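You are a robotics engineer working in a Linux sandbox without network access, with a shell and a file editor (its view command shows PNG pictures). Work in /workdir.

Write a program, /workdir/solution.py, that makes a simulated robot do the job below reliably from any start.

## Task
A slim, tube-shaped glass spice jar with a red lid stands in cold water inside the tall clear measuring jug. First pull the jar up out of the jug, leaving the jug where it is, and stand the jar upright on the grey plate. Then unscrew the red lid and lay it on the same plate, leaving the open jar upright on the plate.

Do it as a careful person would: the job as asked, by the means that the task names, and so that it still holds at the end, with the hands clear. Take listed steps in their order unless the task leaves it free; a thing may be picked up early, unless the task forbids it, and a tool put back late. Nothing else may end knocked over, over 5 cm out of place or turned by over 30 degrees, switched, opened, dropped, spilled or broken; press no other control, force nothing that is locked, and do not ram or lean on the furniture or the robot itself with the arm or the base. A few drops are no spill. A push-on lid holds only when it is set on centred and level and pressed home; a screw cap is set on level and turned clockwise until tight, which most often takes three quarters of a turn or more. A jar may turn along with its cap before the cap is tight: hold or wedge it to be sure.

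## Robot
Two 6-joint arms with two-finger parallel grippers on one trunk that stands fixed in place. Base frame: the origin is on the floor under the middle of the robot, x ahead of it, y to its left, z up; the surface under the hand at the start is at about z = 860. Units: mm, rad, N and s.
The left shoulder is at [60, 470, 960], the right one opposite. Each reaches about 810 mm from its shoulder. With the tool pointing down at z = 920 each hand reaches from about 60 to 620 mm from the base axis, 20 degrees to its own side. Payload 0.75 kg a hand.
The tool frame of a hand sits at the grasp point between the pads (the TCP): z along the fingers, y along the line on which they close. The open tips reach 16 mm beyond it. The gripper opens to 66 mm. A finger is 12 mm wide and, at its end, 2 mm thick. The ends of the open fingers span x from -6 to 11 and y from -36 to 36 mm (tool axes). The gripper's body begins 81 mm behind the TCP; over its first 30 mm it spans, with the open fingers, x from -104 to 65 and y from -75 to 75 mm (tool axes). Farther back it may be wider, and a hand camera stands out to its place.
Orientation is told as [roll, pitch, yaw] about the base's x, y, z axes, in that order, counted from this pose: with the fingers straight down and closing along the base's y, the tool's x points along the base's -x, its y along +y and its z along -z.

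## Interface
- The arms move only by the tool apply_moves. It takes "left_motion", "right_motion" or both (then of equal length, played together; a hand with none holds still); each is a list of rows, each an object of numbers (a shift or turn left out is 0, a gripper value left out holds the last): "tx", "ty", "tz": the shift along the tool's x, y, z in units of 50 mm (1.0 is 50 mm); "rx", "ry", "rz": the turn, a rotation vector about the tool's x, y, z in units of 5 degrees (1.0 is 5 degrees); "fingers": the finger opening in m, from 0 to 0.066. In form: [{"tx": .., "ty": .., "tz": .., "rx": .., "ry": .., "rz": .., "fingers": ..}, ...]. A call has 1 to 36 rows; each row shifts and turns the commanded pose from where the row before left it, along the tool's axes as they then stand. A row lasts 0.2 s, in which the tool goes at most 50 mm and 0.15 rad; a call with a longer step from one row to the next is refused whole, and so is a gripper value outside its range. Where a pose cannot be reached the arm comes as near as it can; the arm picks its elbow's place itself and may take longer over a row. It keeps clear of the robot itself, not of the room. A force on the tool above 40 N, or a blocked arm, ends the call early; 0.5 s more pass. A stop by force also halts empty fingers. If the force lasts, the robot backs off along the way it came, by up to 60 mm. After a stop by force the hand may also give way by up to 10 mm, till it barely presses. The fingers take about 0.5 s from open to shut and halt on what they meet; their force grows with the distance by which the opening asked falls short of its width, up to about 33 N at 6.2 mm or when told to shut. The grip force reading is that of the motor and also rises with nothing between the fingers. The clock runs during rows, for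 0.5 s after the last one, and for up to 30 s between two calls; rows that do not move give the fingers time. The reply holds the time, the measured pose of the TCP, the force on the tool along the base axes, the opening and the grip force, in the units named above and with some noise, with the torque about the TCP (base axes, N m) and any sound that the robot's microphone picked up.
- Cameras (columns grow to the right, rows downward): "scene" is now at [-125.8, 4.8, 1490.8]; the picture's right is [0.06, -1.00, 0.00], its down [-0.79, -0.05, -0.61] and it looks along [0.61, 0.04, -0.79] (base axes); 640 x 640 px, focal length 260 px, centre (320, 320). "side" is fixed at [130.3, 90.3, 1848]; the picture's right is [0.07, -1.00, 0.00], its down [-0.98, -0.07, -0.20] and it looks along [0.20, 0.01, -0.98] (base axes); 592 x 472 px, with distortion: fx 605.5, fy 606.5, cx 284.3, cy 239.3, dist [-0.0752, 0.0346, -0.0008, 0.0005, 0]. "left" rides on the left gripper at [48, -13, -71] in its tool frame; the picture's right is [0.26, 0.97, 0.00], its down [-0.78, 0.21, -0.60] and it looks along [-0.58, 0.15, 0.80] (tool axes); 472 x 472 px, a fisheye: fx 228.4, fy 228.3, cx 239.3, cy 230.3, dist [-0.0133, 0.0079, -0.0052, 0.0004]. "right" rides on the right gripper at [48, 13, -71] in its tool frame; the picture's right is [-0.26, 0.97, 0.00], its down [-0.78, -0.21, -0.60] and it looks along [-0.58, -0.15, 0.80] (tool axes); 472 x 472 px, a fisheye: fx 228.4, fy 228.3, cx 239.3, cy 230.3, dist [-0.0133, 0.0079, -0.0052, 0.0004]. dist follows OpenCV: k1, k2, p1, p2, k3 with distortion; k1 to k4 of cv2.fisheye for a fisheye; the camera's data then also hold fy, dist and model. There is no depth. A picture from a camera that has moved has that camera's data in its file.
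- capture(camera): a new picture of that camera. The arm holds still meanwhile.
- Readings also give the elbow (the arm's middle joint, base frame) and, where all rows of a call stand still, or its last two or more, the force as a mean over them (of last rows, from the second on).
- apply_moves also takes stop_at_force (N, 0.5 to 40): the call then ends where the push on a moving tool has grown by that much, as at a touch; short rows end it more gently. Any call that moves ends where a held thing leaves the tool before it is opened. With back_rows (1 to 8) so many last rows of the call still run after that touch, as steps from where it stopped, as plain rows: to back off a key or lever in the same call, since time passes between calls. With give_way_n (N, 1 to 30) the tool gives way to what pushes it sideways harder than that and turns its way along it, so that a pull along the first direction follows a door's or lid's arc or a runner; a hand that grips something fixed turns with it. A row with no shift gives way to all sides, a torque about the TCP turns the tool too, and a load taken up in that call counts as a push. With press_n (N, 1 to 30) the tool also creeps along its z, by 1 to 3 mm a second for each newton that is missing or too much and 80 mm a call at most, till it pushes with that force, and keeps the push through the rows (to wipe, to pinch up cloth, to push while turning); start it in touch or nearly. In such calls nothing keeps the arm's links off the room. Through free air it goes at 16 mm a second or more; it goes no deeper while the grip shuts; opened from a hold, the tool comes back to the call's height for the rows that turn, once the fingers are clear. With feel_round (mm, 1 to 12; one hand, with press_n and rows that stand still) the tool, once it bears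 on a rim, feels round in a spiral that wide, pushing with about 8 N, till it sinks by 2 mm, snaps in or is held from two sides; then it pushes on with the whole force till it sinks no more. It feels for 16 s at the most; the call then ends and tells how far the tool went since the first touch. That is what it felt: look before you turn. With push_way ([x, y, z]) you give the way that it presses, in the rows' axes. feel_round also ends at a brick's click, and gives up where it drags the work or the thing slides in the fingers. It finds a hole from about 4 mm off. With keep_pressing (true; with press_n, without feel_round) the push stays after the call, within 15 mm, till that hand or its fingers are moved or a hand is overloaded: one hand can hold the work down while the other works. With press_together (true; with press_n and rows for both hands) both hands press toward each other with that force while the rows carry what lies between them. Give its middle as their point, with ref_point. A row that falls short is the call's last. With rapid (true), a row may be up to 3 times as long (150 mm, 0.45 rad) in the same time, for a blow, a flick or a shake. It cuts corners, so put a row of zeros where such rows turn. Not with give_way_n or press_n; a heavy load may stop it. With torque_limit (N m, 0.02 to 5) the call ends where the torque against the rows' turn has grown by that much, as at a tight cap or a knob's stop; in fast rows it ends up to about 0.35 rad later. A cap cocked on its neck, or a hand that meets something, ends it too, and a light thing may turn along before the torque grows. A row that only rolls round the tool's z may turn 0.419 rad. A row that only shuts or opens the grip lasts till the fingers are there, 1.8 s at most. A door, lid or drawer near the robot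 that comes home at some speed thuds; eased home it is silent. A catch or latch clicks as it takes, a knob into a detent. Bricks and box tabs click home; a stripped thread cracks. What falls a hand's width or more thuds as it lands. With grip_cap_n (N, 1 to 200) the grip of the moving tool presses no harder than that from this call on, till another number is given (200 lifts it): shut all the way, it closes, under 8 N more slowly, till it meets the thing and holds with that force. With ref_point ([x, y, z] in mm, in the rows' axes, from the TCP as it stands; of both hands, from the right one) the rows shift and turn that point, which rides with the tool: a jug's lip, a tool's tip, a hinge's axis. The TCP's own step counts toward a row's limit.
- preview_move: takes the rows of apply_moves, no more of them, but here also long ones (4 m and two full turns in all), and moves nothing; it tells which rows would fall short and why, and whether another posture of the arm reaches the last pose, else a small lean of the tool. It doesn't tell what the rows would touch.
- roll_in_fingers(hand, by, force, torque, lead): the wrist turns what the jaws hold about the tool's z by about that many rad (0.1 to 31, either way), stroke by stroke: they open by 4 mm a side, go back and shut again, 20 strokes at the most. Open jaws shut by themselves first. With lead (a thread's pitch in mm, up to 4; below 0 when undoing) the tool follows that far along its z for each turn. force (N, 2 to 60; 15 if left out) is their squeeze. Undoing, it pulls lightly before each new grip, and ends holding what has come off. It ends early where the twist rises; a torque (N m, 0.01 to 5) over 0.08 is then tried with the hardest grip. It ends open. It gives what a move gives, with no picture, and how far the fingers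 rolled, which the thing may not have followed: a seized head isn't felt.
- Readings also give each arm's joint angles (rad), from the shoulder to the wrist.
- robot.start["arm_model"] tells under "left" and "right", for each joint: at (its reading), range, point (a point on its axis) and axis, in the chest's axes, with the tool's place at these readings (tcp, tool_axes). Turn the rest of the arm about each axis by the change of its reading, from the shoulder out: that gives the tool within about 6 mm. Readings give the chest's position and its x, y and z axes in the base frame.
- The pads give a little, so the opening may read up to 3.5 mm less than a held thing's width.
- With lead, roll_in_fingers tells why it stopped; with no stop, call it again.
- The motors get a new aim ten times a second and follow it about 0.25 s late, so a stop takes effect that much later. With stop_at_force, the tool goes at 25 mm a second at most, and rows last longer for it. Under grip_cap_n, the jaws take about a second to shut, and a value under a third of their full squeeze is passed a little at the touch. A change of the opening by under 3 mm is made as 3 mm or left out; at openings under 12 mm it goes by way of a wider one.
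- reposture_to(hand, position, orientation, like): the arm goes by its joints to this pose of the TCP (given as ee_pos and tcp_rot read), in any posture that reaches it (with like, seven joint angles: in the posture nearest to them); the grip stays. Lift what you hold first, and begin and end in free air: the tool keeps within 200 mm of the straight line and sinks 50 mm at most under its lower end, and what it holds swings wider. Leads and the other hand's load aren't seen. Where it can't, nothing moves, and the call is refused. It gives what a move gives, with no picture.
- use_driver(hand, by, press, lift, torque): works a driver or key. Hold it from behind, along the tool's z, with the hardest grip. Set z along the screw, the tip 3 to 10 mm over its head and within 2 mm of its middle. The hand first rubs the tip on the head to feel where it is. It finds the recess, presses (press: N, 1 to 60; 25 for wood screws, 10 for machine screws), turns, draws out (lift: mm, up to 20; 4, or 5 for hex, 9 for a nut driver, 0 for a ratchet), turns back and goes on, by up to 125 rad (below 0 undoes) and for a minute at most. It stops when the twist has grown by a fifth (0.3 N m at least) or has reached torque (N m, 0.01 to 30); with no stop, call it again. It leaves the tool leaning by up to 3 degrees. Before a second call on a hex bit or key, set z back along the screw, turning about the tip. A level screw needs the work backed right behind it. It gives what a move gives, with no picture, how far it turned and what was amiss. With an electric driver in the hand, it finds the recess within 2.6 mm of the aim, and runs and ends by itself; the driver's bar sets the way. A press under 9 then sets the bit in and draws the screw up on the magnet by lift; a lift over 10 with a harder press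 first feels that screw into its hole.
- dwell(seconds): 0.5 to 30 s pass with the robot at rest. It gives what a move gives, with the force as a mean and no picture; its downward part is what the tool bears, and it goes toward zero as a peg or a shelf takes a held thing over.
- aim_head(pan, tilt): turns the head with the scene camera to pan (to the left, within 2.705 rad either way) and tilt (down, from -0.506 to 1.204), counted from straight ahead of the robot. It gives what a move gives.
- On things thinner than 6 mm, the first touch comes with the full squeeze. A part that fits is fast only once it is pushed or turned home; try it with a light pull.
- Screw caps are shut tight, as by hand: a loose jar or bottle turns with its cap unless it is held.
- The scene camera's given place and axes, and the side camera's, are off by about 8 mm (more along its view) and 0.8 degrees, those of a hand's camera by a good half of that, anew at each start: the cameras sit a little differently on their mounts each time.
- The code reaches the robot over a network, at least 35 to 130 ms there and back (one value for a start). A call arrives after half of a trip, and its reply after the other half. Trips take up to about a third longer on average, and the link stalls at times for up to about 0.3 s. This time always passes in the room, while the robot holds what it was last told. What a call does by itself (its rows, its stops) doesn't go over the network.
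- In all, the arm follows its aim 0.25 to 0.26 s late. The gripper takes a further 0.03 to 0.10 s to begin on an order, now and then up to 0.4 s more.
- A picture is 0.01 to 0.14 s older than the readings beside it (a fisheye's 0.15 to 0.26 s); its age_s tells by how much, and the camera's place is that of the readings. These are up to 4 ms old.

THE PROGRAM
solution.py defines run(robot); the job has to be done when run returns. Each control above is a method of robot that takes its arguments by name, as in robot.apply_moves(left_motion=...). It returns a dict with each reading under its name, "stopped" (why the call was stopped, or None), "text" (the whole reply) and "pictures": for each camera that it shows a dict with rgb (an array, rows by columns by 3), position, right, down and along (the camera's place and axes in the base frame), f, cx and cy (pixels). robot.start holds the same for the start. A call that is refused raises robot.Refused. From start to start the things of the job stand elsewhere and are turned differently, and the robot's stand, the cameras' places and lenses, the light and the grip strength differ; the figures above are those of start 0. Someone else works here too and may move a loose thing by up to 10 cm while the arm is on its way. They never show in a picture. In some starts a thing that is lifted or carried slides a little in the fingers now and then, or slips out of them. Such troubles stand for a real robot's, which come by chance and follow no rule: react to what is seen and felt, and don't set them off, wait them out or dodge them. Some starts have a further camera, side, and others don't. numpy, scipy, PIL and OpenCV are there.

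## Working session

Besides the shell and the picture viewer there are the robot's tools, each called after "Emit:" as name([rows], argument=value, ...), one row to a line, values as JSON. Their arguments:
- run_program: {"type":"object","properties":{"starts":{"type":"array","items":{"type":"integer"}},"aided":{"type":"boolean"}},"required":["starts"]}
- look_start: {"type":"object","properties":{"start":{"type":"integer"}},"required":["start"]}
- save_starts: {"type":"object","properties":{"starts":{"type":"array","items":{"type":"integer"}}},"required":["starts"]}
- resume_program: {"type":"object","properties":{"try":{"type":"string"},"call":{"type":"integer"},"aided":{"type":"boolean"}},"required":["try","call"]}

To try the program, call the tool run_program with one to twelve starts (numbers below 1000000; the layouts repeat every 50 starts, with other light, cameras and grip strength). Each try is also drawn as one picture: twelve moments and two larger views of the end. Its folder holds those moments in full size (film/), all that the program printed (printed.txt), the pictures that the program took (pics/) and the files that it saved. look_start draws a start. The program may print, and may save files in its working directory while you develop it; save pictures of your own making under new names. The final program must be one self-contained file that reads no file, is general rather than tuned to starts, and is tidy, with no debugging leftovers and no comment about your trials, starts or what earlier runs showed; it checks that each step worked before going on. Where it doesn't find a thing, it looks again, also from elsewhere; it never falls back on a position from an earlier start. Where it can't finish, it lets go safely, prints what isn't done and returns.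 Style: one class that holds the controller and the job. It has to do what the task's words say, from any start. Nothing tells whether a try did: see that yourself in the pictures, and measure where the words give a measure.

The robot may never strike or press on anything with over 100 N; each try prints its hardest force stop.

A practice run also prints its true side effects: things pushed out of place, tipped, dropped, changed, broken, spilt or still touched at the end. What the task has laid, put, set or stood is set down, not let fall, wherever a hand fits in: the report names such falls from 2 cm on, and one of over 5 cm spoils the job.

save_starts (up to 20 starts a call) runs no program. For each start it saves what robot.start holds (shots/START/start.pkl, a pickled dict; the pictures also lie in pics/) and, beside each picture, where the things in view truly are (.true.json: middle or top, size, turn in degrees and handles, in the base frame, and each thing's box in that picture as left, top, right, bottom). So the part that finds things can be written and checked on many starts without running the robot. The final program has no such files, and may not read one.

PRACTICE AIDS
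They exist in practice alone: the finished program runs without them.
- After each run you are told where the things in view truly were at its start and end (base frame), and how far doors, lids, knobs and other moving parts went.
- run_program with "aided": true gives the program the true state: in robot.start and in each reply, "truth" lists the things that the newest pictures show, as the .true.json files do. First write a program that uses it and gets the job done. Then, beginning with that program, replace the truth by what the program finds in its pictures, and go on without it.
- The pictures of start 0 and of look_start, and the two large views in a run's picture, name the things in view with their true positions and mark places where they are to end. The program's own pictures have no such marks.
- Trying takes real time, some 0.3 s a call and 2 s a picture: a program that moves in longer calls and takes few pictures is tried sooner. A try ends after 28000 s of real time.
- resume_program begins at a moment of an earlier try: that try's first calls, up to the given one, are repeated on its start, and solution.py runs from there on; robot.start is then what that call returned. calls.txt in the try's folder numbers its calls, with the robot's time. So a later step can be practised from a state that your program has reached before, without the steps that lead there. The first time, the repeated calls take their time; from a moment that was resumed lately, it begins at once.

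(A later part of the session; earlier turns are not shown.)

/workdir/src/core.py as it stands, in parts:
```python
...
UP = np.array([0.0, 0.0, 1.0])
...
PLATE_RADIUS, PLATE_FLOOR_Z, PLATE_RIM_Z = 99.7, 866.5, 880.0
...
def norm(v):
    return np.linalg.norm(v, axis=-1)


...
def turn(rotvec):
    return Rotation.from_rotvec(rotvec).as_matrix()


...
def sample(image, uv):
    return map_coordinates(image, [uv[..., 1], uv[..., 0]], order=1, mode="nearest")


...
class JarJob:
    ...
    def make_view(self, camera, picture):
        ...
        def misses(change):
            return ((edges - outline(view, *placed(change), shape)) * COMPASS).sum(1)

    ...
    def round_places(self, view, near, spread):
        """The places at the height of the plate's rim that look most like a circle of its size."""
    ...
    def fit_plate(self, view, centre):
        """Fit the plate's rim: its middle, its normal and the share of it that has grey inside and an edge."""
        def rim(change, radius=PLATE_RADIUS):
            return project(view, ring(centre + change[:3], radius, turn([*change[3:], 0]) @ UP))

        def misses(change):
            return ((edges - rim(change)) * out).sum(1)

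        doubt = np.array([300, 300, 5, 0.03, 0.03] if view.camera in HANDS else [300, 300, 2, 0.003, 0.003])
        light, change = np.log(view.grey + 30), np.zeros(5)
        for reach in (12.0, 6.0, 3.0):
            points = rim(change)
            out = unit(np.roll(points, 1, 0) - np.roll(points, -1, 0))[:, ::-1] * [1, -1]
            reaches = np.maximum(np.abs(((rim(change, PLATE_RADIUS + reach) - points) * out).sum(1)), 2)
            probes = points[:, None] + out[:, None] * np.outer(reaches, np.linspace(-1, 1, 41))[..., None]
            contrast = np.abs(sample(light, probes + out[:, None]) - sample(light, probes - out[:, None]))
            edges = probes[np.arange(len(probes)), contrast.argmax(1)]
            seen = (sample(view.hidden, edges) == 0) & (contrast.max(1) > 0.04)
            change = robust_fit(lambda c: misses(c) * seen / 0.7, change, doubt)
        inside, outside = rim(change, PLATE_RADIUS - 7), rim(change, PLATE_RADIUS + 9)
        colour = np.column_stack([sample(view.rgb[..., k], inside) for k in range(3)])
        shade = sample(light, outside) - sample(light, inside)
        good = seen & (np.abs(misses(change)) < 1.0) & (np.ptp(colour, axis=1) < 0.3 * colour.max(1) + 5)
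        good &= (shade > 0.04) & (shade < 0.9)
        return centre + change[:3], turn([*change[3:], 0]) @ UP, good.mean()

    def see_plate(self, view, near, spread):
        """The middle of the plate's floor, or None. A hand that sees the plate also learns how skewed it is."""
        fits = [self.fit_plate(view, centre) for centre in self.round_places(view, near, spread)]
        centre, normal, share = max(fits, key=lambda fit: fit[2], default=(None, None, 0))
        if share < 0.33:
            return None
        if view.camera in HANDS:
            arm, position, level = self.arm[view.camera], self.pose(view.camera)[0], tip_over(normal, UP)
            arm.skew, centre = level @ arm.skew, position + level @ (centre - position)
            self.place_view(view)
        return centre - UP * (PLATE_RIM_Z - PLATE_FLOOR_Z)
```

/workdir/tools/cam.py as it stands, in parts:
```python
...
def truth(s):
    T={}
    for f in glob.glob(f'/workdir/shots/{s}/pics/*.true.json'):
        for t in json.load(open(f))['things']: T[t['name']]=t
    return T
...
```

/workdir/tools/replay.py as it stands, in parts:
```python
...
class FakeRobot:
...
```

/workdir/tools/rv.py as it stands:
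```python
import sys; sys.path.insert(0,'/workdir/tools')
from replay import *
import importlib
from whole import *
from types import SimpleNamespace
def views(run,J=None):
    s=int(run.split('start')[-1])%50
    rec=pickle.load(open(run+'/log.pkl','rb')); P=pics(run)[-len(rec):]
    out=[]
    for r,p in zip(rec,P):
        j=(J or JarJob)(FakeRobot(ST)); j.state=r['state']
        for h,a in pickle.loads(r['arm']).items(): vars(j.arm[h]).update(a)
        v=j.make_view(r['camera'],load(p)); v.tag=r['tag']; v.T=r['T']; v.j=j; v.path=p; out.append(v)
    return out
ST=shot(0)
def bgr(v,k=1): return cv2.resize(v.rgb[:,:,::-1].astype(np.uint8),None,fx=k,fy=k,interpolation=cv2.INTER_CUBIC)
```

```bash
cd /workdir; python3 - <<'E'
s=open('src/core.py').read()
a=s.index("        inside, outside = rim(change, PLATE_RADIUS - 7)"); b=s.index("        return centre + change[:3], turn([*change[3:], 0]) @ UP")
s=s[:a]+'''        good = seen & (np.abs(misses(change)) < 1.0)
        inside = np.array([rim(change, radius) for radius in (55, 70, 90)])
        colour = np.stack([sample(view.rgb[..., k], inside) for k in range(3)])
        tone, around = sample(light, inside), sample(light, rim(change, PLATE_RADIUS + 18))
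        if good.any():
            usual = np.median(tone[:, good])
            plain = (np.ptp(colour, axis=0) < 0.3 * colour.max(0) + 5) & (np.abs(tone - usual) < 0.17)
            good &= (plain.sum(0) >= 2) & (0.05 < np.percentile(around[good], 70) - usual < 1.0)
'''+s[b:]
s=s.replace("if share < 0.33:","if share < 0.4:")
open('src/core.py','w').write(s)
E
cat > mk.sh <<'E'
cat src/core.py src/job.py > src/whole.py; cat src/whole.py src/devbase.py src/$1.py > solution.py; python3 -m py_compile solution.py
E
sh mk.sh exp5; python3 - <<'E'
import sys,time; sys.path.insert(0,'tools')
from rv import *
from cam import truth
L=[]
for s in range(40):
    st=shot(s); j=JarJob(FakeRobot(st)); c=np.array(truth(s)['side plate']['centre'])+[0,0,10]; line=f'{s:2d}'
    for cam in ('scene','side','right'):
        v=j.make_view(cam,st['pictures'][cam])
        F=[j.fit_plate(v,p) for p in j.round_places(v,np.array([430,0,0.]),480)]
        a=max([f[2] for f in F if norm((f[0]-c)[:2])<50],default=0); b=max([f[2] for f in F if norm((f[0]-c)[:2])>=50],default=0)
        line+=f' {cam[:2]} {a:.2f} x{b:.2f}'
    L.append(line)
for i in range(0,40,2): print(L[i],' | ',L[i+1])
E
```

```text
 0 sc 0.93 x0.00 si 0.93 x0.00 ri 0.00 x0.13  |   1 sc 0.74 x0.27 si 0.93 x0.22 ri 0.74 x0.00
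 2 sc 0.93 x0.00 si 0.92 x0.21 ri 0.00 x0.11  |   3 sc 0.72 x0.29 si 1.00 x0.18 ri 0.69 x0.00
 4 sc 0.78 x0.00 si 0.31 x0.13 ri 0.33 x0.14  |   5 sc 0.46 x0.00 si 0.81 x0.00 ri 0.49 x0.01
 6 sc 0.49 x0.17 si 0.87 x0.00 ri 0.72 x0.01  |   7 sc 0.77 x0.22 si 0.84 x0.23 ri 0.72 x0.00
 8 sc 0.86 x0.14 si 0.84 x0.21 ri 0.64 x0.00  |   9 sc 0.73 x0.19 si 0.87 x0.00 ri 0.56 x0.00
10 sc 0.80 x0.27 si 0.94 x0.00 ri 0.66 x0.02  |  11 sc 0.89 x0.02 si 0.54 x0.00 ri 0.88 x0.24
12 sc 0.48 x0.14 si 0.84 x0.00 ri 0.78 x0.00  |  13 sc 0.72 x0.00 si 0.92 x0.17 ri 0.60 x0.00
14 sc 0.89 x0.29 si 0.94 x0.00 ri 0.00 x0.13  |  15 sc 0.67 x0.43 si 0.84 x0.00 ri 0.58 x0.09
16 sc 0.79 x0.08 si 0.93 x0.23 ri 0.77 x0.00  |  17 sc 0.70 x0.00 si 0.79 x0.00 ri 0.68 x0.00
18 sc 0.84 x0.21 si 0.86 x0.14 ri 0.67 x0.00  |  19 sc 0.79 x0.34 si 0.64 x0.00 ri 0.57 x0.06
20 sc 0.82 x0.14 si 0.94 x0.00 ri 0.64 x0.00  |  21 sc 0.90 x0.20 si 0.47 x0.03 ri 0.81 x0.00
22 sc 0.78 x0.00 si 0.59 x0.07 ri 0.78 x0.00  |  23 sc 0.90 x0.16 si 0.11 x0.00 ri 0.73 x0.07
24 sc 0.76 x0.04 si 0.84 x0.21 ri 0.78 x0.03  |  25 sc 0.58 x0.29 si 0.99 x0.14 ri 0.78 x0.24
26 sc 0.82 x0.00 si 0.93 x0.00 ri 0.00 x0.14  |  27 sc 0.86 x0.00 si 0.67 x0.00 ri 0.57 x0.08
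28 sc 0.79 x0.00 si 0.84 x0.26 ri 0.00 x0.21  |  29 sc 0.47 x0.28 si 0.97 x0.14 ri 0.73 x0.20
30 sc 0.90 x0.00 si 0.81 x0.08 ri 0.13 x0.13  |  31 sc 0.73 x0.00 si 0.80 x0.00 ri 0.70 x0.00
32 sc 0.73 x0.00 si 0.99 x0.00 ri 0.67 x0.08  |  33 sc 0.79 x0.00 si 0.92 x0.26 ri 0.72 x0.17
34 sc 0.81 x0.08 si 0.91 x0.18 ri 0.74 x0.00  |  35 sc 0.87 x0.00 si 0.86 x0.16 ri 0.47 x0.00
36 sc 0.83 x0.12 si 0.59 x0.00 ri 0.79 x0.00  |  37 sc 0.72 x0.12 si 0.93 x0.00 ri 0.70 x0.00
38 sc 0.63 x0.22 si 0.93 x0.00 ri 0.54 x0.00  |  39 sc 0.81 x0.00 si 0.44 x0.00 ri 0.38 x0.06
```

Emit:
run_program(starts=[7,4], aided=true)

```text
start 7: the program ran to its end; ended at 209 s after 93 calls; force stops 0; side effects: saffron jar is still touched; picture: runs/010_start7/film.png
truly, at the start (base frame, mm): saffron jar middle [440.0, 187.0, 914.0], turned -90.0 degrees; side plate middle [422.0, -123.0, 870.0], turned 96.0 degrees; lid middle [440.0, 187.0, 958.0], turned -90.0 degrees; measuring jug middle [455.0, 187.0, 932.0], turned 0.0 degrees; dish of chopped pistachios middle [650.0, 250.0, 875.0], turned -90.0 degrees; pestle middle [630.0, 487.0, 879.0], turned -82.0 degrees; utensil drawer middle [513.0, 110.0, 742.0], slid to 0.0 (shut 0.0, open 340.0); ramekin of semolina middle [770.0, 260.0, 883.0], turned -90.0 degrees
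truly, at the end (base frame, mm): saffron jar middle [185.0, -66.0, 1004.0], turned -136.0 degrees; side plate middle [421.0, -124.0, 870.0], turned 95.0 degrees; lid middle [190.0, -64.0, 1049.0], turned -9.0 degrees; measuring jug middle [455.0, 187.0, 932.0], turned 0.0 degrees; utensil drawer middle [513.0, 110.0, 742.0], slid to 0.0 (shut 0.0, open 340.0)
truly, parts that move: utensil drawer slides from 0 (shut) to 340 (open) mm: 0 at the start, 0 to 0 on the way, 0 at the end

start 4: the program ran to its end; ended at 193 s after 85 calls; force stops 0; side effects: saffron jar is still touched; saffron jar/cap is still touched; picture: runs/010_start4/film.png
truly, at the start (base frame, mm): saffron jar middle [440.0, 104.0, 914.0], turned -90.0 degrees; side plate middle [408.0, -278.0, 870.0], turned -178.0 degrees; lid middle [440.0, 104.0, 958.0], turned -90.0 degrees; measuring jug middle [455.0, 104.0, 932.0], turned 0.0 degrees
truly, at the end (base frame, mm): saffron jar middle [187.0, -61.0, 1003.0], turned -120.0 degrees; side plate middle [408.0, -278.0, 870.0], turned -178.0 degrees; lid middle [189.0, -63.0, 1049.0], turned 9.0 degrees; measuring jug middle [455.0, 104.0, 932.0], turned 0.0 degrees; utensil drawer middle [513.0, 110.0, 742.0], slid to 0.0 (shut 0.0, open 340.0)
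truly, parts that move: utensil drawer slides from 0 (shut) to 340 (open) mm: 0 at the start, 0 to 0 on the way, 0 at the end; linen drawer slides from 0 (shut) to 340 (open) mm: 0 at the start, 0 to 0 on the way, 0 at the end
```

```bash
cd /workdir && cut -c1-260 runs/010_start7/log.txt | tail -80
```

```text
     red [ 199.7   58.4 1061.2] [-0.3  0.1] -> [ 200.6   59.5 1061.4] [-0.3  0.1] 0.88
   settle r [ 179.9  -18.8 1041.5] [-2.4 -2.7 -7.5] [ 0.6 -0.6  1.5] lead [1.8 3.4 6. ]
  look #10 right lid [ 198   56 1052] t0 y-159 | jar [ 198   56 1007] t0 y-159
     red [ 180.6   65.1 1059.7] [-4.4  1.9] -> [ 179.2   62.9 1058.8] [-5.9  2.4] 1.00
   settle r [ 172.6   20.3 1029.1] [0.3 0.3 0.5] lead [1.5 3.1 5.6]
  look #11 right lid [ 197   56 1052] t0 y-159 | jar [ 198   56 1007] t0 y-159
     red [ 177.2   62.4 1060.8] [-7.   1.9] -> [ 178.3   62.7 1060.2] [-6.2  1.1] 0.93
   settle r [ 183.2   62.8 1017.9] [-0.2 -0.4 -2.1] [-1.   1.4 -0. ] lead [2.6 2.2 7.7]
   grip right 64.8 [ 183.2   64.4 1017.9] z [ 13.9  53.6 -14.8] F [-5.3, -12.9, -0.5] T [0.36, -0.09, -0.13] op 40.2 32.8 q [1.358, 0.178, 0.0, 2.014, 0.112, -0.361, -0.211]
   before left 64.8 [ 198.8   56.8 1059.8] z [ -1.6  -6.7 -56.9] F [-1.0, 2.9, -1.1] T [-0.21, 0.07, 0.03] op 37.5 33.2 q [1.216, 0.194, 0.0, 1.326, 0.066, 1.522, -0.616]
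   let go left 66.0 [ 198.8   56.8 1059.7] z [ -1.5  -6.7 -56.9] F [-0.1, -1.6, 1.8] T [0.22, -0.01, 0.0] op 66.0 0.1 q [1.216, 0.194, 0.0, 1.326, 0.066, 1.522, -0.623]
  look #12 right lid [ 198   57 1050] t0 y-159 | jar [ 198   57 1006] t0 y-159
     red [ 177.9   65.  1058.2] [-6.1  2. ] -> [ 178.8   65.6 1059.3] [-5.8  2.9] 0.85
== MARK stand call 40 t 70.4
   settle r [ 440.3 -122.8  972.1] [-2.3  1.3  0.6] lead [5.  0.8 7.2]
  look #13 scene lid [ 446 -142 1004] t7 y163 | jar [ 445 -137  960] t7 y163
     plate scene [ 431.2 -130.1  867. ] normal [0. 0.] [0.64, 0.26, 0.3, 0.27] true [422.0, -123.0, 870.0]
   settle r [379.6 -62.9 947.8] [ 1.7 -1.5  1.5] [-0.6  0.  -2.8] [-1.1 -1.3 -0.7] lead [5.  3.6 9.2]
   MOVED side plate [422.0, -123.0, 870.0] [421.0, -123.0, 873.0] 95.0
   before right 86.1 [383.1 -60.7 935.3] z [ 34.7  43.8 -12.7] F [-0.6, 0.3, 1.0] T [0.35, -0.23, 0.01] op 39.0 29.3 q [0.904, 0.33, 0.0, 2.196, 0.003, -0.73, -0.002]
   MOVED side plate [421.0, -123.0, 872.0] [421.0, -123.0, 870.0] 95.0
   let go right 87.3 [382.8 -61.1 933.9] z [ 34.6  43.7 -13.1] F [1.4, 0.1, -1.6] T [0.2, -0.2, 0.11] op 66.0 0.1 q [0.904, 0.33, 0.0, 2.196, 0.005, -0.723, -0.005]
== MARK take_up call 50 t 93.4
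   settle r [ 383.7  -59.9 1088.4] [-0.3  0.7 -3. ] lead [ 0.3 -0.7  3. ]
  look #14 right lid [395 -86 962] t8 y169 | jar [392 -80 918] t8 y169
     red [385.  -74.2 975.9] [0. 0.] -> [395.  -83.6 978.8] [-0.  0.] 0.23
     red [400.8 -88.  977.5] [0. 0.] -> [403.4 -87.8 972. ] [ 0. -0.] 0.83
   settle r [ 405.7  -85.1 1040.4] [-0.1  0.4  1.2] lead [ 0.4 -1.1  1.8]
  look #15 right lid [395 -86 962] t8 y169 | jar [392 -80 918] t8 y169
     red [397.8 -87.9 970.3] [0. 0.] -> [399.  -87.2 967.6] [ 0. -0.] 0.87
     red [397.  -88.4 971.6] [0. 0.] -> [399.  -87.2 967.6] [ 0. -0.] 0.87
     red [520.1 -55.3 963.1] [0. 0.] -> [527.3 -55.1 958.3] [0. 0.] 0.51
   settle r [401.4 -84.5 993.6] [ 0.1 -0.4 -0.3] lead [ 0.3 -0.7  2.1]
  look #16 right lid [395 -86 962] t8 y169 | jar [392 -80 918] t8 y169
     red [395.8 -85.7 966.9] [0. 0.] -> [396.3 -85.4 967.8] [ 0. -0.] 0.78
   settle r [398.7 -82.6 987.8] [-1.1 -0.7 -2.5] [1.1 0.3 2.3] [ 0.1 -1.2 -0.4] lead [0.1 0.8 2.6]
  look #17 right lid [395 -86 962] t8 y169 | jar [392 -80 918] t8 y169
     red [395.  -85.  967.3] [0. 0.] -> [396.5 -84.6 967.9] [ 0. -0.] 0.77
   settle r [398.8 -81.9 971.9] [-1.1  0.4 -1.8] [ 1.1  0.1 -1.1] lead [0.2 0.4 5.6]
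  look #18 right lid [395 -86 962] t8 y169 | jar [392 -80 918] t8 y169
     red [395.  -85.5 966.9] [0. 0.] -> [394.9 -84.7 968.3] [ 0. -0.] 0.68
   grip right 120.0 [399.8 -81.7 970.4] z [ -0.2  -0.2 -57.3] F [2.6, 3.4, 7.0] T [-0.12, 0.25, 0.0] op 38.7 32.6 q [0.852, 0.593, 0.0, 0.995, 0.0, 1.56, -0.003]
  look #19 right lid [396 -88 962] t10 y169 | jar [393 -81 918] t10 y169
     red [396.  -86.3 968.2] [ 0. -0.] -> [396.2 -85.6 969.5] [-0. -0.] 0.62
   settle r [ 381.4 -102.7 1134.6] [1.1 2.2 1.4] lead [-0.9 -1.9  4.2]
   settle r [ 198.8  -54.8 1060.9] [-3.5 -0.3  2.9] lead [ 2.6 -1.6  1.3]
  look #20 right lid [ 196  -64 1054] t9 y-135 | jar [ 189  -62 1010] t9 y-135
     red [ 197.6  -61.1 1062.4] [-0.4 -0.2] -> [ 196.9  -59.8 1062.4] [-0.4 -0.2] 0.74
   settle l [176.   22.7 993.1] [ 0.8  3.7 -3.6] [-0.9 -0.1 -1. ] lead [ 0.2 -3.7  4.6]
  look #21 left lid [ 196  -65 1052] t9 y-135 | jar [ 190  -63 1008] t9 y-135
     red [ 194.3  -68.1 1052.5] [ 6.  -1.9] -> [ 195.4  -68.9 1053.5] [ 6.6 -1.4] 0.78
   settle l [177.4 -23.3 986.8] [ 0.6 -1.  -2.4] [1.2 0.  1.6] lead [-1.7 -2.8  5.5]
  look #22 left lid [ 197  -65 1051] t9 y-135 | jar [ 190  -64 1007] t9 y-135
     red [ 196.4  -68.  1053.9] [ 6.5 -1.2] -> [ 197.   -67.9 1054.6] [ 5.9 -0.2] 0.83
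   settle l [189.8 -67.7 985.6] [-0.3  0.3 -0.3] lead [-1.4 -3.1  5.8]
   grip left 148.0 [188.5 -67.5 984.4] z [ 13.5 -55.7  -1.9] F [-2.4, 10.0, 6.6] T [0.17, 0.11, 0.2] op 39.0 32.6 q [1.337, 0.356, 0.0, 2.087, 0.003, -0.838, 0.099]
== MARK align call 80 t 148.0
   before right 148.0 [ 197.   -56.  1059.4] z [  0.3  -0.7 -57.3] F [1.0, 2.1, 3.3] T [-0.01, -0.09, -0.09] op 38.4 32.7 q [1.255, 0.278, 0.0, 1.203, -0.009, 1.672, -0.572]
   let go right 149.2 [ 196.5  -56.  1059. ] z [  0.2  -0.7 -57.3] F [-0.3, 1.4, 3.0] T [-0.19, 0.04, -0.05] op 55.5 0.0 q [1.255, 0.278, 0.0, 1.204, -0.007, 1.672, -0.572]
   settle r [ 198.6  -60.7 1068.1] [ 2.4 -1.3 -1.7] [-0.9  1.  -1.3] [ 0.  -1.7  0.6] [0.3 2.5 0.3] lead [ 0.6 -1.9  3.2]
  look #23 right lid [ 197  -66 1049] t9 y-135 | jar [ 190  -65 1005] t9 y-135
     red [ 198.   -63.5 1056.6] [-0.2  0.4] -> [ 198.6  -62.5 1056.1] [-0.2  0.4] 0.75
   settle r [ 198.6  -62.5 1059.1] [-1.3 -0.7  1.3] [-0.4 -0.8  0.3] lead [ 2.3 -0.3  1.6]
  look #24 right lid [ 197  -66 1048] t9 y-135 | jar [ 190  -65 1004] t9 y-135
     red [ 198.2  -61.3 1056.7] [-0.2  0.4] -> [ 197.4  -62.5 1056. ] [-0.2  0.4] 0.77
== MARK unscrew call 89 t 164.2
   STOP 90 the force on the tool changed by as much as was asked; the commanded pose is now the measured one
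   KEY fingers rolled -2.182
   KEY strokes 3
   roll left 206.4 [184.1 -71.  981.5] z [ 12.8 -55.8  -1.9] F [-0.1, 1.1, 2.0] T [0.31, 0.02, -0.08] op 39.0 33.2 q [1.344, 0.367, 0.0, 2.079, -0.002, -0.841, 0.08]
   roll right 206.4 [ 192.2  -65.4 1112.5] z [ -0.1  -1.5 -57.3] F [-2.6, -12.7, -10.3] T [0.25, -0.21, -0.07] op 65.7 0.1 q [1.257, 0.286, 0.0, 1.011, -0.007, 1.869, -3.06]
  look #25 right lid [ 190  -64 1049] t6 y-9 | jar [ 185  -66 1004] t6 y-136
   STOP 92 the jaws are shut, and hold nothing
   KEY fingers rolled 0.0
   KEY strokes 0
   roll left 209.0 [184.1 -71.  981.4] z [ 12.8 -55.8  -1.9] F [0.8, 1.3, 1.5] T [0.27, 0.04, -0.05] op 39.0 32.4 q [1.346, 0.368, 0.0, 2.079, 0.0, -0.841, 0.08]
   roll right 209.0 [ 191.6  -64.7 1112.8] z [  0.1  -1.4 -57.3] F [0.6, 0.6, 0.4] T [-0.19, 0.2, 0.03] op 0.0 25.6 q [1.26, 0.286, 0.0, 1.011, -0.009, 1.868, -3.058]
  look #26 right lid [ 190  -64 1049] t6 y-9 | jar [ 185  -66 1004] t6 y-136
== MARK end call 93 t 209.0
('scene', array([ 431.2, -130.1,  867. ]), array([ 497.1, -181.8, 1014.9]), array([ 437. , -122.7, 1014.9]))
```

```bash
cd /workdir && cat src/core.py
```

```text
"""Pull the spice jar out of the jug, stand it on the plate, unscrew its lid and lay the lid beside it.

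Lengths are in mm, angles in rad. A pose is (position, axes). A jar is (middle of the lid's top, axis).
"""
from types import SimpleNamespace

import cv2
import numpy as np
from scipy.ndimage import map_coordinates
from scipy.optimize import least_squares
from scipy.spatial.transform import Rotation

HANDS = ("left", "right")
UP = np.array([0.0, 0.0, 1.0])
TOOL_DOWN = np.diag([-1.0, 1.0, -1.0])

# The things. Round shapes are rings of (depth under the lid's top, radius).
JAR_HEIGHT, LID_HEIGHT = 103.0, 18.0
LID = ((0.0, 17.8), (1.5, 19.3), (18.0, 19.3))
SPICE = ((96.0, 20.5), (99.7, 20.2))
JUG_FLOOR_Z, JUG_RIM_Z = 864.0, 1005.0
PLATE_RADIUS, PLATE_FLOOR_Z, PLATE_RIM_Z = 99.7, 866.5, 880.0

# The robot. Finger edges are (from, to, samples, bright side) in the tool's axes, with the fingers shut.
LINK, ARM_REACH, WRIST_TO_TCP, PAD_X = 303.0, 570.0, 200.0, 3.6
FINGER_EDGES = (
    ((-1.2, 0.2, 16.0), (-21.4, 5.7, -40.0), 16, 1),
    ((8.4, 2.4, 16.0), (14.8, 15.4, -15.0), 12, -1),
    ((7.0, 0.2, 16.0), (0.2, 0.2, 16.0), 5, 1),
)
CAMERA_PLACE = np.array([48.2, -12.8, -71.2])
CAMERA_AXES = np.array([[0.2562, 0.9666, 0.0], [-0.7758, 0.2056, -0.5966], [-0.5767, 0.1529, 0.8026]])
COMPASS = np.exp(2j * np.pi * np.arange(60) / 60).view(float).reshape(-1, 2)


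def norm(v):
    return np.linalg.norm(v, axis=-1)


def unit(v):
    return v / norm(v)[..., None]


def turn(rotvec):
    return Rotation.from_rotvec(rotvec).as_matrix()


def turn_between(a, b):
    return Rotation.from_matrix(b @ a.T).as_rotvec()


def tip_over(a, b):
    """The least rotation that takes direction a to direction b."""
    return turn(np.cross(a, b) / np.sinc(np.arccos(min(a @ b, 1.0)) / np.pi))


def nearest_rotation(m):
    u, _, vt = np.linalg.svd(m)
    return u @ vt


def leaning(heading, lean, axis=UP):
    """Tool axes that point down along an axis, with the tips swung toward the heading by lean."""
    y = unit(np.cross(axis, heading))
    z = np.cross(y, axis) * np.sin(lean) - axis * np.cos(lean)
    return np.column_stack([np.cross(y, z), y, z])


def ring(centre, radius, axis=UP, count=90):
    a = unit(np.cross(axis, [0.3, 0.9, 0.1]))
    t = np.linspace(0, 2 * np.pi, count, endpoint=False)[:, None]
    return centre + radius * (np.cos(t) * a + np.sin(t) * np.cross(axis, a))


def sample(image, uv):
    return map_coordinates(image, [uv[..., 1], uv[..., 0]], order=1, mode="nearest")


def to_pixels(view, local):
    k = view.dist
    if view.fisheye:
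        r = np.hypot(local[..., 0], local[..., 1]) + 1e-9
        t = np.arctan2(r, local[..., 2])
        bent = t * np.polyval([k[3], k[2], k[1], k[0], 1.0], np.minimum(t, 1.6) ** 2)
        return local[..., :2] * (bent / r)[..., None] * view.f + view.centre
    x, y = np.moveaxis(local[..., :2] / np.maximum(local[..., 2:], 1e-6), -1, 0)
    r2 = x * x + y * y
    gain = np.polyval([k[4], k[1], k[0], 1.0], np.minimum(r2, 1.5))
    bent = [x * gain + 2 * k[2] * x * y + k[3] * (r2 + 2 * x * x),
            y * gain + 2 * k[3] * x * y + k[2] * (r2 + 2 * y * y)]
    return np.stack(bent, -1) * view.f + view.centre


def project(view, points):
    return to_pixels(view, (points - view.position) @ view.axes)


def rays(view, uv):
    wanted = (np.asarray(uv, float) - view.centre) / view.f
    flat = wanted.copy()
    for _ in range(10):
        if view.fisheye:
            t = norm(flat)[..., None] + 1e-9
            local = np.concatenate([flat * np.sin(t) / t, np.cos(t)], -1)
        else:
            local = np.concatenate([flat, np.ones_like(flat[..., :1])], -1)
        flat += wanted - (to_pixels(view, local) - view.centre) / view.f
    return unit(local) @ view.axes.T


def on_level(view, uv, z):
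    way = rays(view, uv)
    return view.position + way * (z - view.position[2]) / np.minimum(way[..., 2:], -1e-3)


def outline(view, top, axis, shape):
    """The outermost pixel of a round shape in each direction of the compass."""
    uv = project(view, np.vstack([ring(top - axis * depth, radius, axis) for depth, radius in shape]))
    return uv[(uv @ COMPASS.T).argmax(0)]


def robust_fit(misses, start, doubt):
    """Parameters that make most of the misses small, each held toward zero as far as its doubt is small."""
    def costs(change):
        miss = misses(change)
        return np.r_[np.sign(miss) * np.sqrt(np.log1p(miss ** 2)), change / doubt]
    return least_squares(costs, start, x_scale=np.minimum(doubt, 10.0)).x


class Unfinished(Exception):
    pass


class JarJob:
    def __init__(self, robot):
        self.robot = robot
        self.state = dict(robot.start)
        self.fixed_cameras = [camera for camera in robot.start["pictures"] if camera not in HANDS]
        self.plate = None
        self.arm = {}
        for hand, side in zip(HANDS, (1, -1)):
            flip = np.array([1, side, 1])
            self.arm[hand] = SimpleNamespace(
                side=side, other=HANDS[side > 0], load=None, skew=np.eye(3),
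                shoulder=np.add(robot.start["chest position"], robot.start["arm_model"][hand]["point"][1]),
                camera_place=CAMERA_PLACE * flip,
                camera_axes=nearest_rotation((CAMERA_AXES * flip * [[side], [1], [1]]).T))
            self.forget_aim(hand)

    # ---- Moving

    def call(self, control, **args):
        reply = getattr(self.robot, control)(**args)
        self.state.update(reply)
        return reply

    def read_pose(self, hand):
        axes = Rotation.from_euler("xyz", self.state[hand + "_tcp_rot"]).as_matrix() @ TOOL_DOWN
        return np.array(self.state[hand + "_ee_pos"], float), axes

    def pose(self, hand):
        position, axes = self.read_pose(hand)
        return position, self.arm[hand].skew @ axes

    def opening(self, hand):
        return self.state[hand + "_opening"]

    def forget_aim(self, hand):
        arm = self.arm[hand]
        arm.aim, arm.lead, arm.twist = self.read_pose(hand), np.zeros(3), np.eye(3)

    def aim_for(self, hand, position, axes):
        """The command that brings the soft arm to a pose."""
        arm = self.arm[hand]
        return position + arm.lead, arm.twist @ arm.skew.T @ axes

    def rows(self, hand, aims, step):
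        position, axes = self.arm[hand].aim
        rows = []
        for goal, goal_axes in aims:
            spin = turn_between(axes, goal_axes)
            count = int(max(norm(goal - position) / step, norm(spin) / 0.12)) + 1
            for _ in range(count):
                values = np.r_[axes.T @ (goal - position) / 50, np.degrees(axes.T @ spin) / 5] / count
                rows.append(dict(zip(("tx", "ty", "tz", "rx", "ry", "rz"), values.tolist())))
                axes = turn(spin / count) @ axes
            position = goal
        self.arm[hand].aim = position, axes
        return rows

    def play(self, hand, rows):
        for first in range(0, len(rows), 36):
            reply = self.call("apply_moves", **{hand + "_motion": rows[first:first + 36]})
            trouble = reply["stopped"] or next((key for key in reply if "out of reach" in key), None)
            if trouble:
                self.forget_aim(hand)
                raise Unfinished(trouble)

    def move(self, hand, path, step=25.0):
        self.play(hand, self.rows(hand, [self.aim_for(hand, *pose) for pose in path], step))

    def wound_back(self, hand, position, axes):
        """A command from which every joint reaches the given one with its friction taken up the same way."""
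        shoulder, wrist = self.arm[hand].shoulder, position - WRIST_TO_TCP * axes[:, 2]
        span, hinge = wrist - shoulder, np.cross(UP, self.outward(hand, wrist))
        elbow = shoulder + span / 2 + np.sqrt(max(LINK ** 2 - span @ span / 4, 0)) * unit(np.cross(span, hinge))
        fold = 0.022 if axes[2, 2] > -0.5 else -0.022
        lift = 0.028 + 0.035 * norm(span[:2]) / 1000
        for point, spin in ((wrist, -0.01 * hinge), (elbow, fold * hinge), (shoulder, -lift * hinge), (shoulder, 0.01 * UP)):
            position, axes = point + turn(spin) @ (position - point), turn(spin) @ axes
        return position, axes

    def settle(self, hand, position, axes, within=2.0, step=25.0, via=()):
        """Go to a pose, and correct the command until the hand really is there."""
        arm = self.arm[hand]
        for _ in range(4):
            aim = self.aim_for(hand, position, axes)
            rows = self.rows(hand, [self.aim_for(hand, *pose) for pose in via] + [self.wound_back(hand, *aim)], step)
            self.play(hand, rows + [{}, {}] + self.rows(hand, [aim], 10.0) + [{}])
            now, now_axes = self.read_pose(hand)
            arm.lead, arm.twist, via = aim[0] - now, aim[1] @ now_axes.T, ()
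            if norm(arm.lead) > 45:
                self.forget_aim(hand)
                raise Unfinished(f"the {hand} arm is held up")
            if norm(now - position) < within and norm(turn_between(arm.skew @ now_axes, axes)) < 0.025:
                return

    def swing(self, hand, position, axes):
        """Go by the joints: the only way between pointing down and pointing sideways, past the straight wrist."""
        arm = self.arm[hand]
        axes = arm.skew.T @ axes
        like = np.array(self.state[hand + "_joint angles"]) * [1, 1, 0, 1, 0, 0, 0]
        orientation = Rotation.from_matrix(axes @ TOOL_DOWN).as_euler("xyz")
        stopped = self.call("reposture_to", hand=hand, position=position.tolist(),
                            orientation=orientation.tolist(), like=like.tolist())["stopped"]
        self.forget_aim(hand)
        if stopped:
            raise Unfinished(stopped)
        arm.aim = position, axes

    def fingers(self, hand, width):
        self.play(hand, [{"fingers": width / 1000}, {}])

    def outward(self, hand, point):
        return unit((point - self.arm[hand].shoulder) * [1, 1, 0])

    def nearest_hand(self, point):
        return min(HANDS, key=lambda hand: norm(point - self.arm[hand].shoulder))

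    def reaches(self, hand, position, axes):
        arm = self.arm[hand]
        return norm(position - WRIST_TO_TCP * arm.skew.T @ axes[:, 2] - arm.shoulder) < ARM_REACH

    def from_above(self, hand, point, least=0.0):
        """The steepest pose that has the pads at a point."""
        for lean in np.arange(least, 0.9, 0.01):
            axes = leaning(self.outward(hand, point), lean)
            if self.reaches(hand, point - PAD_X * axes[:, 0], axes):
                return point - PAD_X * axes[:, 0], axes
        raise Unfinished(f"the {hand} hand does not reach far enough")

    def rest_pose(self, hand):
        return self.from_above(hand, self.arm[hand].shoulder + [200, -110 * self.arm[hand].side, 160])

    # ---- Seeing

    def look(self, camera):
        return self.make_view(camera, self.robot.capture(camera=camera)["pictures"][camera])

    def make_view(self, camera, picture):
        rgb = np.asarray(picture["rgb"], np.float32)
        r, g, b = np.moveaxis(cv2.GaussianBlur(rgb, (0, 0), 0.8), -1, 0)
        view = SimpleNamespace(
            camera=camera, rgb=rgb, grey=(r + g + b) / 3, red=(r - g - np.maximum(g - b, 0)) / (r + 40),
            hidden=np.pad(np.zeros_like(r[2:, 2:]), 1, constant_values=1),
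            fisheye=picture.get("model") == "fisheye", dist=picture.get("dist", np.zeros(5)),
            f=np.array([picture["f"], picture.get("fy", picture["f"])]), centre=np.array([picture["cx"], picture["cy"]]),
            position=np.array(picture["position"], float),
            axes=nearest_rotation(np.array([picture["right"], picture["down"], picture["along"]], float).T))
        if camera in HANDS:
            self.place_view(view)
            view.hidden = np.maximum(view.hidden, self.own_hand(view))
        return view

    def place_view(self, view):
        arm = self.arm[view.camera]
        position, axes = self.pose(view.camera)
        view.position, view.axes = position + axes @ arm.camera_place, axes @ arm.camera_axes

    def own_hand(self, view):
        """The pixels of a hand camera that show its own hand, or nothing."""
        arm = self.arm[view.camera]
        mask = np.ones(view.grey.shape, np.uint8)
        cv2.circle(mask, tuple(view.centre.astype(int).tolist()), 243, 0, -1)
        blade = [(-1.2, 0, 16), (8.4, 0, 16), (8.4, 2.4, 16), (14.8, 15.4, -15), (20, 5, -30), (20, 22, -30), (-24, 6, -46)]
        knuckle = [(x, y, z) for x, z in ((21, -31), (29, -40), (29, -50), (22, -66), (-24, -66), (-24, -46)) for y in (5.5, 27)]
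        parts = [np.add(part, [0, self.opening(view.camera) / 2, 0]) * [1, side, 1] for part in (blade, knuckle) for side in (-1, 1)]
        parts.append(np.array([(x, y, z) for x in (-24, 20) for y in (-75, 75) for z in (-64, -66)]))
        parts.append(np.array([(x, y, z) for x in (-104, 0) for y in (-75, 75) for z in (-66, -110)]))
        for corners in parts:
            lines = np.linspace(corners[:, None], corners[None], 12).reshape(12, -1, 3)
            uv = np.round(to_pixels(view, (lines - arm.camera_place) @ arm.camera_axes)).astype(np.int32)
            part = np.zeros_like(mask)
            cv2.polylines(part, list(np.ascontiguousarray(uv.transpose(1, 0, 2))), False, 1)
            cv2.drawContours(mask, cv2.findContours(part, cv2.RETR_EXTERNAL, cv2.CHAIN_APPROX_SIMPLE)[0], -1, 1, -1)
        return cv2.dilate(mask, np.ones((7, 7), np.uint8))

    def calibrate(self, view):
        """Find where a camera sits on its hand from the edges of the fingers."""
        arm = self.arm[view.camera]
        points, ways, signs = [], [], []
        for side in (-1, 1):
            for a, b, count, sign in FINGER_EDGES:
                a, b = (np.add(p, [0, self.opening(view.camera) / 2, 0]) * [1, side, 1] for p in (a, b))
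                points.append(np.linspace(a, b, count + 1)[1:])
                ways += [unit(b - a)] * count
                signs += [-side * sign] * count
        points, nominal = np.vstack(points), CAMERA_PLACE * [1, arm.side, 1]

        def pixels(place, shift=0.0):
            return to_pixels(view, (points + shift - place[..., None, :]) @ arm.camera_axes)

        along = unit(pixels(nominal, np.array(ways)) - pixels(nominal))
        out = along[:, ::-1] * [1, -1] * np.array(signs)[:, None]
        light, span = np.log(view.grey + 30), np.arange(-13.0, 13.1)
        places = nominal + np.stack(np.meshgrid(span, span, span), -1).reshape(-1, 3)
        uv = pixels(places)
        place = places[np.clip(sample(light, uv + 2.5 * out) - sample(light, uv - 2.5 * out), -0.3, 0.5).sum(1).argmax()]
        for _ in range(2):
            probes = pixels(place)[:, None] + out[:, None] * np.arange(-4, 4.1, 0.25)[:, None]
            rise = sample(view.grey, probes + 0.7 * out[:, None]) - sample(view.grey, probes - 0.7 * out[:, None])
            edges, seen = probes[np.arange(len(probes)), rise.argmax(1)], rise.max(1) > 10
            fit = least_squares(lambda p: ((edges - pixels(p)) * out).sum(1) * seen, place, loss="cauchy", f_scale=0.5)
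            place = fit.x
        if np.mean(seen & (np.abs(fit.fun) < 1.0)) < 0.7:
            return False
        arm.camera_place = place
        return True

    def red_blobs(self, view, z):
        """Places at a height where a red patch has the size of the lid."""
        _, _, stats, centres = cv2.connectedComponentsWithStats((view.red > 0.25).astype(np.uint8))
        found = []
        for area, centre in zip(stats[1:, cv2.CC_STAT_AREA], centres[1:]):
            top = on_level(view, centre, z - LID_HEIGHT / 2) + UP * LID_HEIGHT / 2
            if 0.45 < area / max(cv2.contourArea(outline(view, top, UP, LID).astype(np.float32)), 40) < 1.7:
                found.append(top)
        return found

    def nudged(self, view, point, rim, facing, spread):
        """The point, shifted across the view so that the facing part of its rim lies on the edge of something red."""
        distance = norm(point - view.position)
        scale = view.f[0] / distance
        span = np.linspace(-spread, spread, 2 * int(spread) + 1) * scale
        shifts = np.stack(np.meshgrid(span, span), -1).reshape(-1, 1, 2)
        gap = max(2.0 * scale, 1.5) * COMPASS[facing]
        fall = sample(view.red, rim[facing] + shifts - gap) - sample(view.red, rim[facing] + shifts + gap)
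        middle = project(view, point)
        before, after = rays(view, [middle, middle + shifts[np.clip(fall, -0.1, 0.25).mean(1).argmax(), 0]])
        return point + distance * (after - before)

    def fit_red(self, view, top, axis, shape, doubt):
        """Fit a round shape to red edges: its top, its axis and the share of its free outline that agrees."""
        def placed(change):
            return top + change[:3], turn([*change[3:], 0]) @ axis

        def misses(change):
            return ((edges - outline(view, *placed(change), shape)) * COMPASS).sum(1)

        change, scale = np.zeros(5), view.f[0] / norm(top - view.position)
        for reach in (5.0, 3.0, 1.5):
            offsets = np.linspace(-1, 1, 61)[:, None] * max(reach * scale, 2.5)
            probes = outline(view, *placed(change), shape)[:, None] + COMPASS[:, None] * offsets
            fall = sample(view.red, probes - COMPASS[:, None]) - sample(view.red, probes + COMPASS[:, None])
            edges = probes[np.arange(len(probes)), fall.argmax(1)]
            free = sample(view.hidden, edges) == 0
            seen = free & (fall.max(1) > 0.04)
            change = robust_fit(lambda c: misses(c) * seen / max(0.5, 0.15 * reach * scale), change, np.array(doubt))
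        return *placed(change), np.sum(seen & (np.abs(misses(change)) < 1.3)) / max(free.sum(), 25)

    def see_lid(self, view, top, axis=UP, spread=12.0):
        """The lid's top near where it is expected, seen from above, or None."""
        top = self.nudged(view, top, outline(view, top, axis, LID), slice(None), spread)
        top, _, share = self.fit_red(view, top, axis, LID, [20, 20, 8, 0.001, 0.001])
        return top if share > 0.55 else None

    def see_jar(self, view, top, axis, spread):
        """The whole jar near where it is expected, seen from its side by its lid and its spice, or None."""
        foot = top - axis * JAR_HEIGHT
        upper = COMPASS @ (project(view, top) - project(view, foot)) > 0
        rim = outline(view, top, axis, LID + SPICE)
        top, foot = self.nudged(view, top, rim, upper, spread), self.nudged(view, foot, rim, ~upper, spread + 5)
        top, axis, share = self.fit_red(view, top, unit(top - foot), LID + SPICE, [8, 8, 8, 0.05, 0.05])
        return (top, axis) if share > 0.4 else None

    def round_places(self, view, near, spread):
        """The places at the height of the plate's rim that look most like a circle of its size."""
        span = np.arange(-spread - 130, spread + 130, 3.0)
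        grid = np.dstack([*np.meshgrid(near[0] + span, near[1] + span), np.full((len(span),) * 2, PLATE_RIM_Z)])
        uv = project(view, grid)
        light = cv2.GaussianBlur(sample(np.log(view.grey + 30), uv), (0, 0), 0.8)
        slope = cv2.Sobel(light, cv2.CV_64F, 1, 0) + 1j * cv2.Sobel(light, cv2.CV_64F, 0, 1)
        edges = slope ** 2 / (np.abs(slope) ** 2 + 0.15 ** 2) * (sample(view.hidden, uv) == 0)
        steps = np.arange(-120, 121, 3.0)
        spoke = steps + 1j * steps[:, None]
        band = np.exp(-0.5 * ((np.abs(spoke) - PLATE_RADIUS) / 3) ** 2)
        kernel = band * np.exp(2j * np.angle(spoke)) / band.sum()
        score = sum(cv2.filter2D(part(edges), -1, part(kernel)) for part in (np.real, np.imag))
        peaks = (score == cv2.dilate(score, np.ones((9, 9)))) & (norm((grid - near)[..., :2]) < spread)
        return grid[peaks][np.argsort(-score[peaks])[:4]]

    def fit_plate(self, view, centre):
        """Fit the plate's rim: its middle, its normal and the share of it that has grey inside and an edge."""
        def rim(change, radius=PLATE_RADIUS):
            return project(view, ring(centre + change[:3], radius, turn([*change[3:], 0]) @ UP))

        def misses(change):
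            return ((edges - rim(change)) * out).sum(1)

        doubt = np.array([300, 300, 5, 0.03, 0.03] if view.camera in HANDS else [300, 300, 2, 0.003, 0.003])
        light, change = np.log(view.grey + 30), np.zeros(5)
        for reach in (12.0, 6.0, 3.0):
            points = rim(change)
            out = unit(np.roll(points, 1, 0) - np.roll(points, -1, 0))[:, ::-1] * [1, -1]
            reaches = np.maximum(np.abs(((rim(change, PLATE_RADIUS + reach) - points) * out).sum(1)), 2)
            probes = points[:, None] + out[:, None] * np.outer(reaches, np.linspace(-1, 1, 41))[..., None]
            contrast = np.abs(sample(light, probes + out[:, None]) - sample(light, probes - out[:, None]))
            edges = probes[np.arange(len(probes)), contrast.argmax(1)]
            seen = (sample(view.hidden, edges) == 0) & (contrast.max(1) > 0.04)
            change = robust_fit(lambda c: misses(c) * seen / 0.7, change, doubt)
        good = seen & (np.abs(misses(change)) < 1.0)
        inside = np.array([rim(change, radius) for radius in (55, 70, 90)])
        colour = np.stack([sample(view.rgb[..., k], inside) for k in range(3)])
        tone, around = sample(light, inside), sample(light, rim(change, PLATE_RADIUS + 18))
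        if good.any():
            usual = np.median(tone[:, good])
            plain = (np.ptp(colour, axis=0) < 0.3 * colour.max(0) + 5) & (np.abs(tone - usual) < 0.17)
            good &= (plain.sum(0) >= 2) & (0.05 < np.percentile(around[good], 70) - usual < 1.0)
        return centre + change[:3], turn([*change[3:], 0]) @ UP, good.mean()

    def see_plate(self, view, near, spread):
        """The middle of the plate's floor, or None. A hand that sees the plate also learns how skewed it is."""
        fits = [self.fit_plate(view, centre) for centre in self.round_places(view, near, spread)]
        centre, normal, share = max(fits, key=lambda fit: fit[2], default=(None, None, 0))
        if share < 0.4:
            return None
        if view.camera in HANDS:
            arm, position, level = self.arm[view.camera], self.pose(view.camera)[0], tip_over(normal, UP)
            arm.skew, centre = level @ arm.skew, position + level @ (centre - position)
            self.place_view(view)
        return centre - UP * (PLATE_RIM_Z - PLATE_FLOOR_Z)
```

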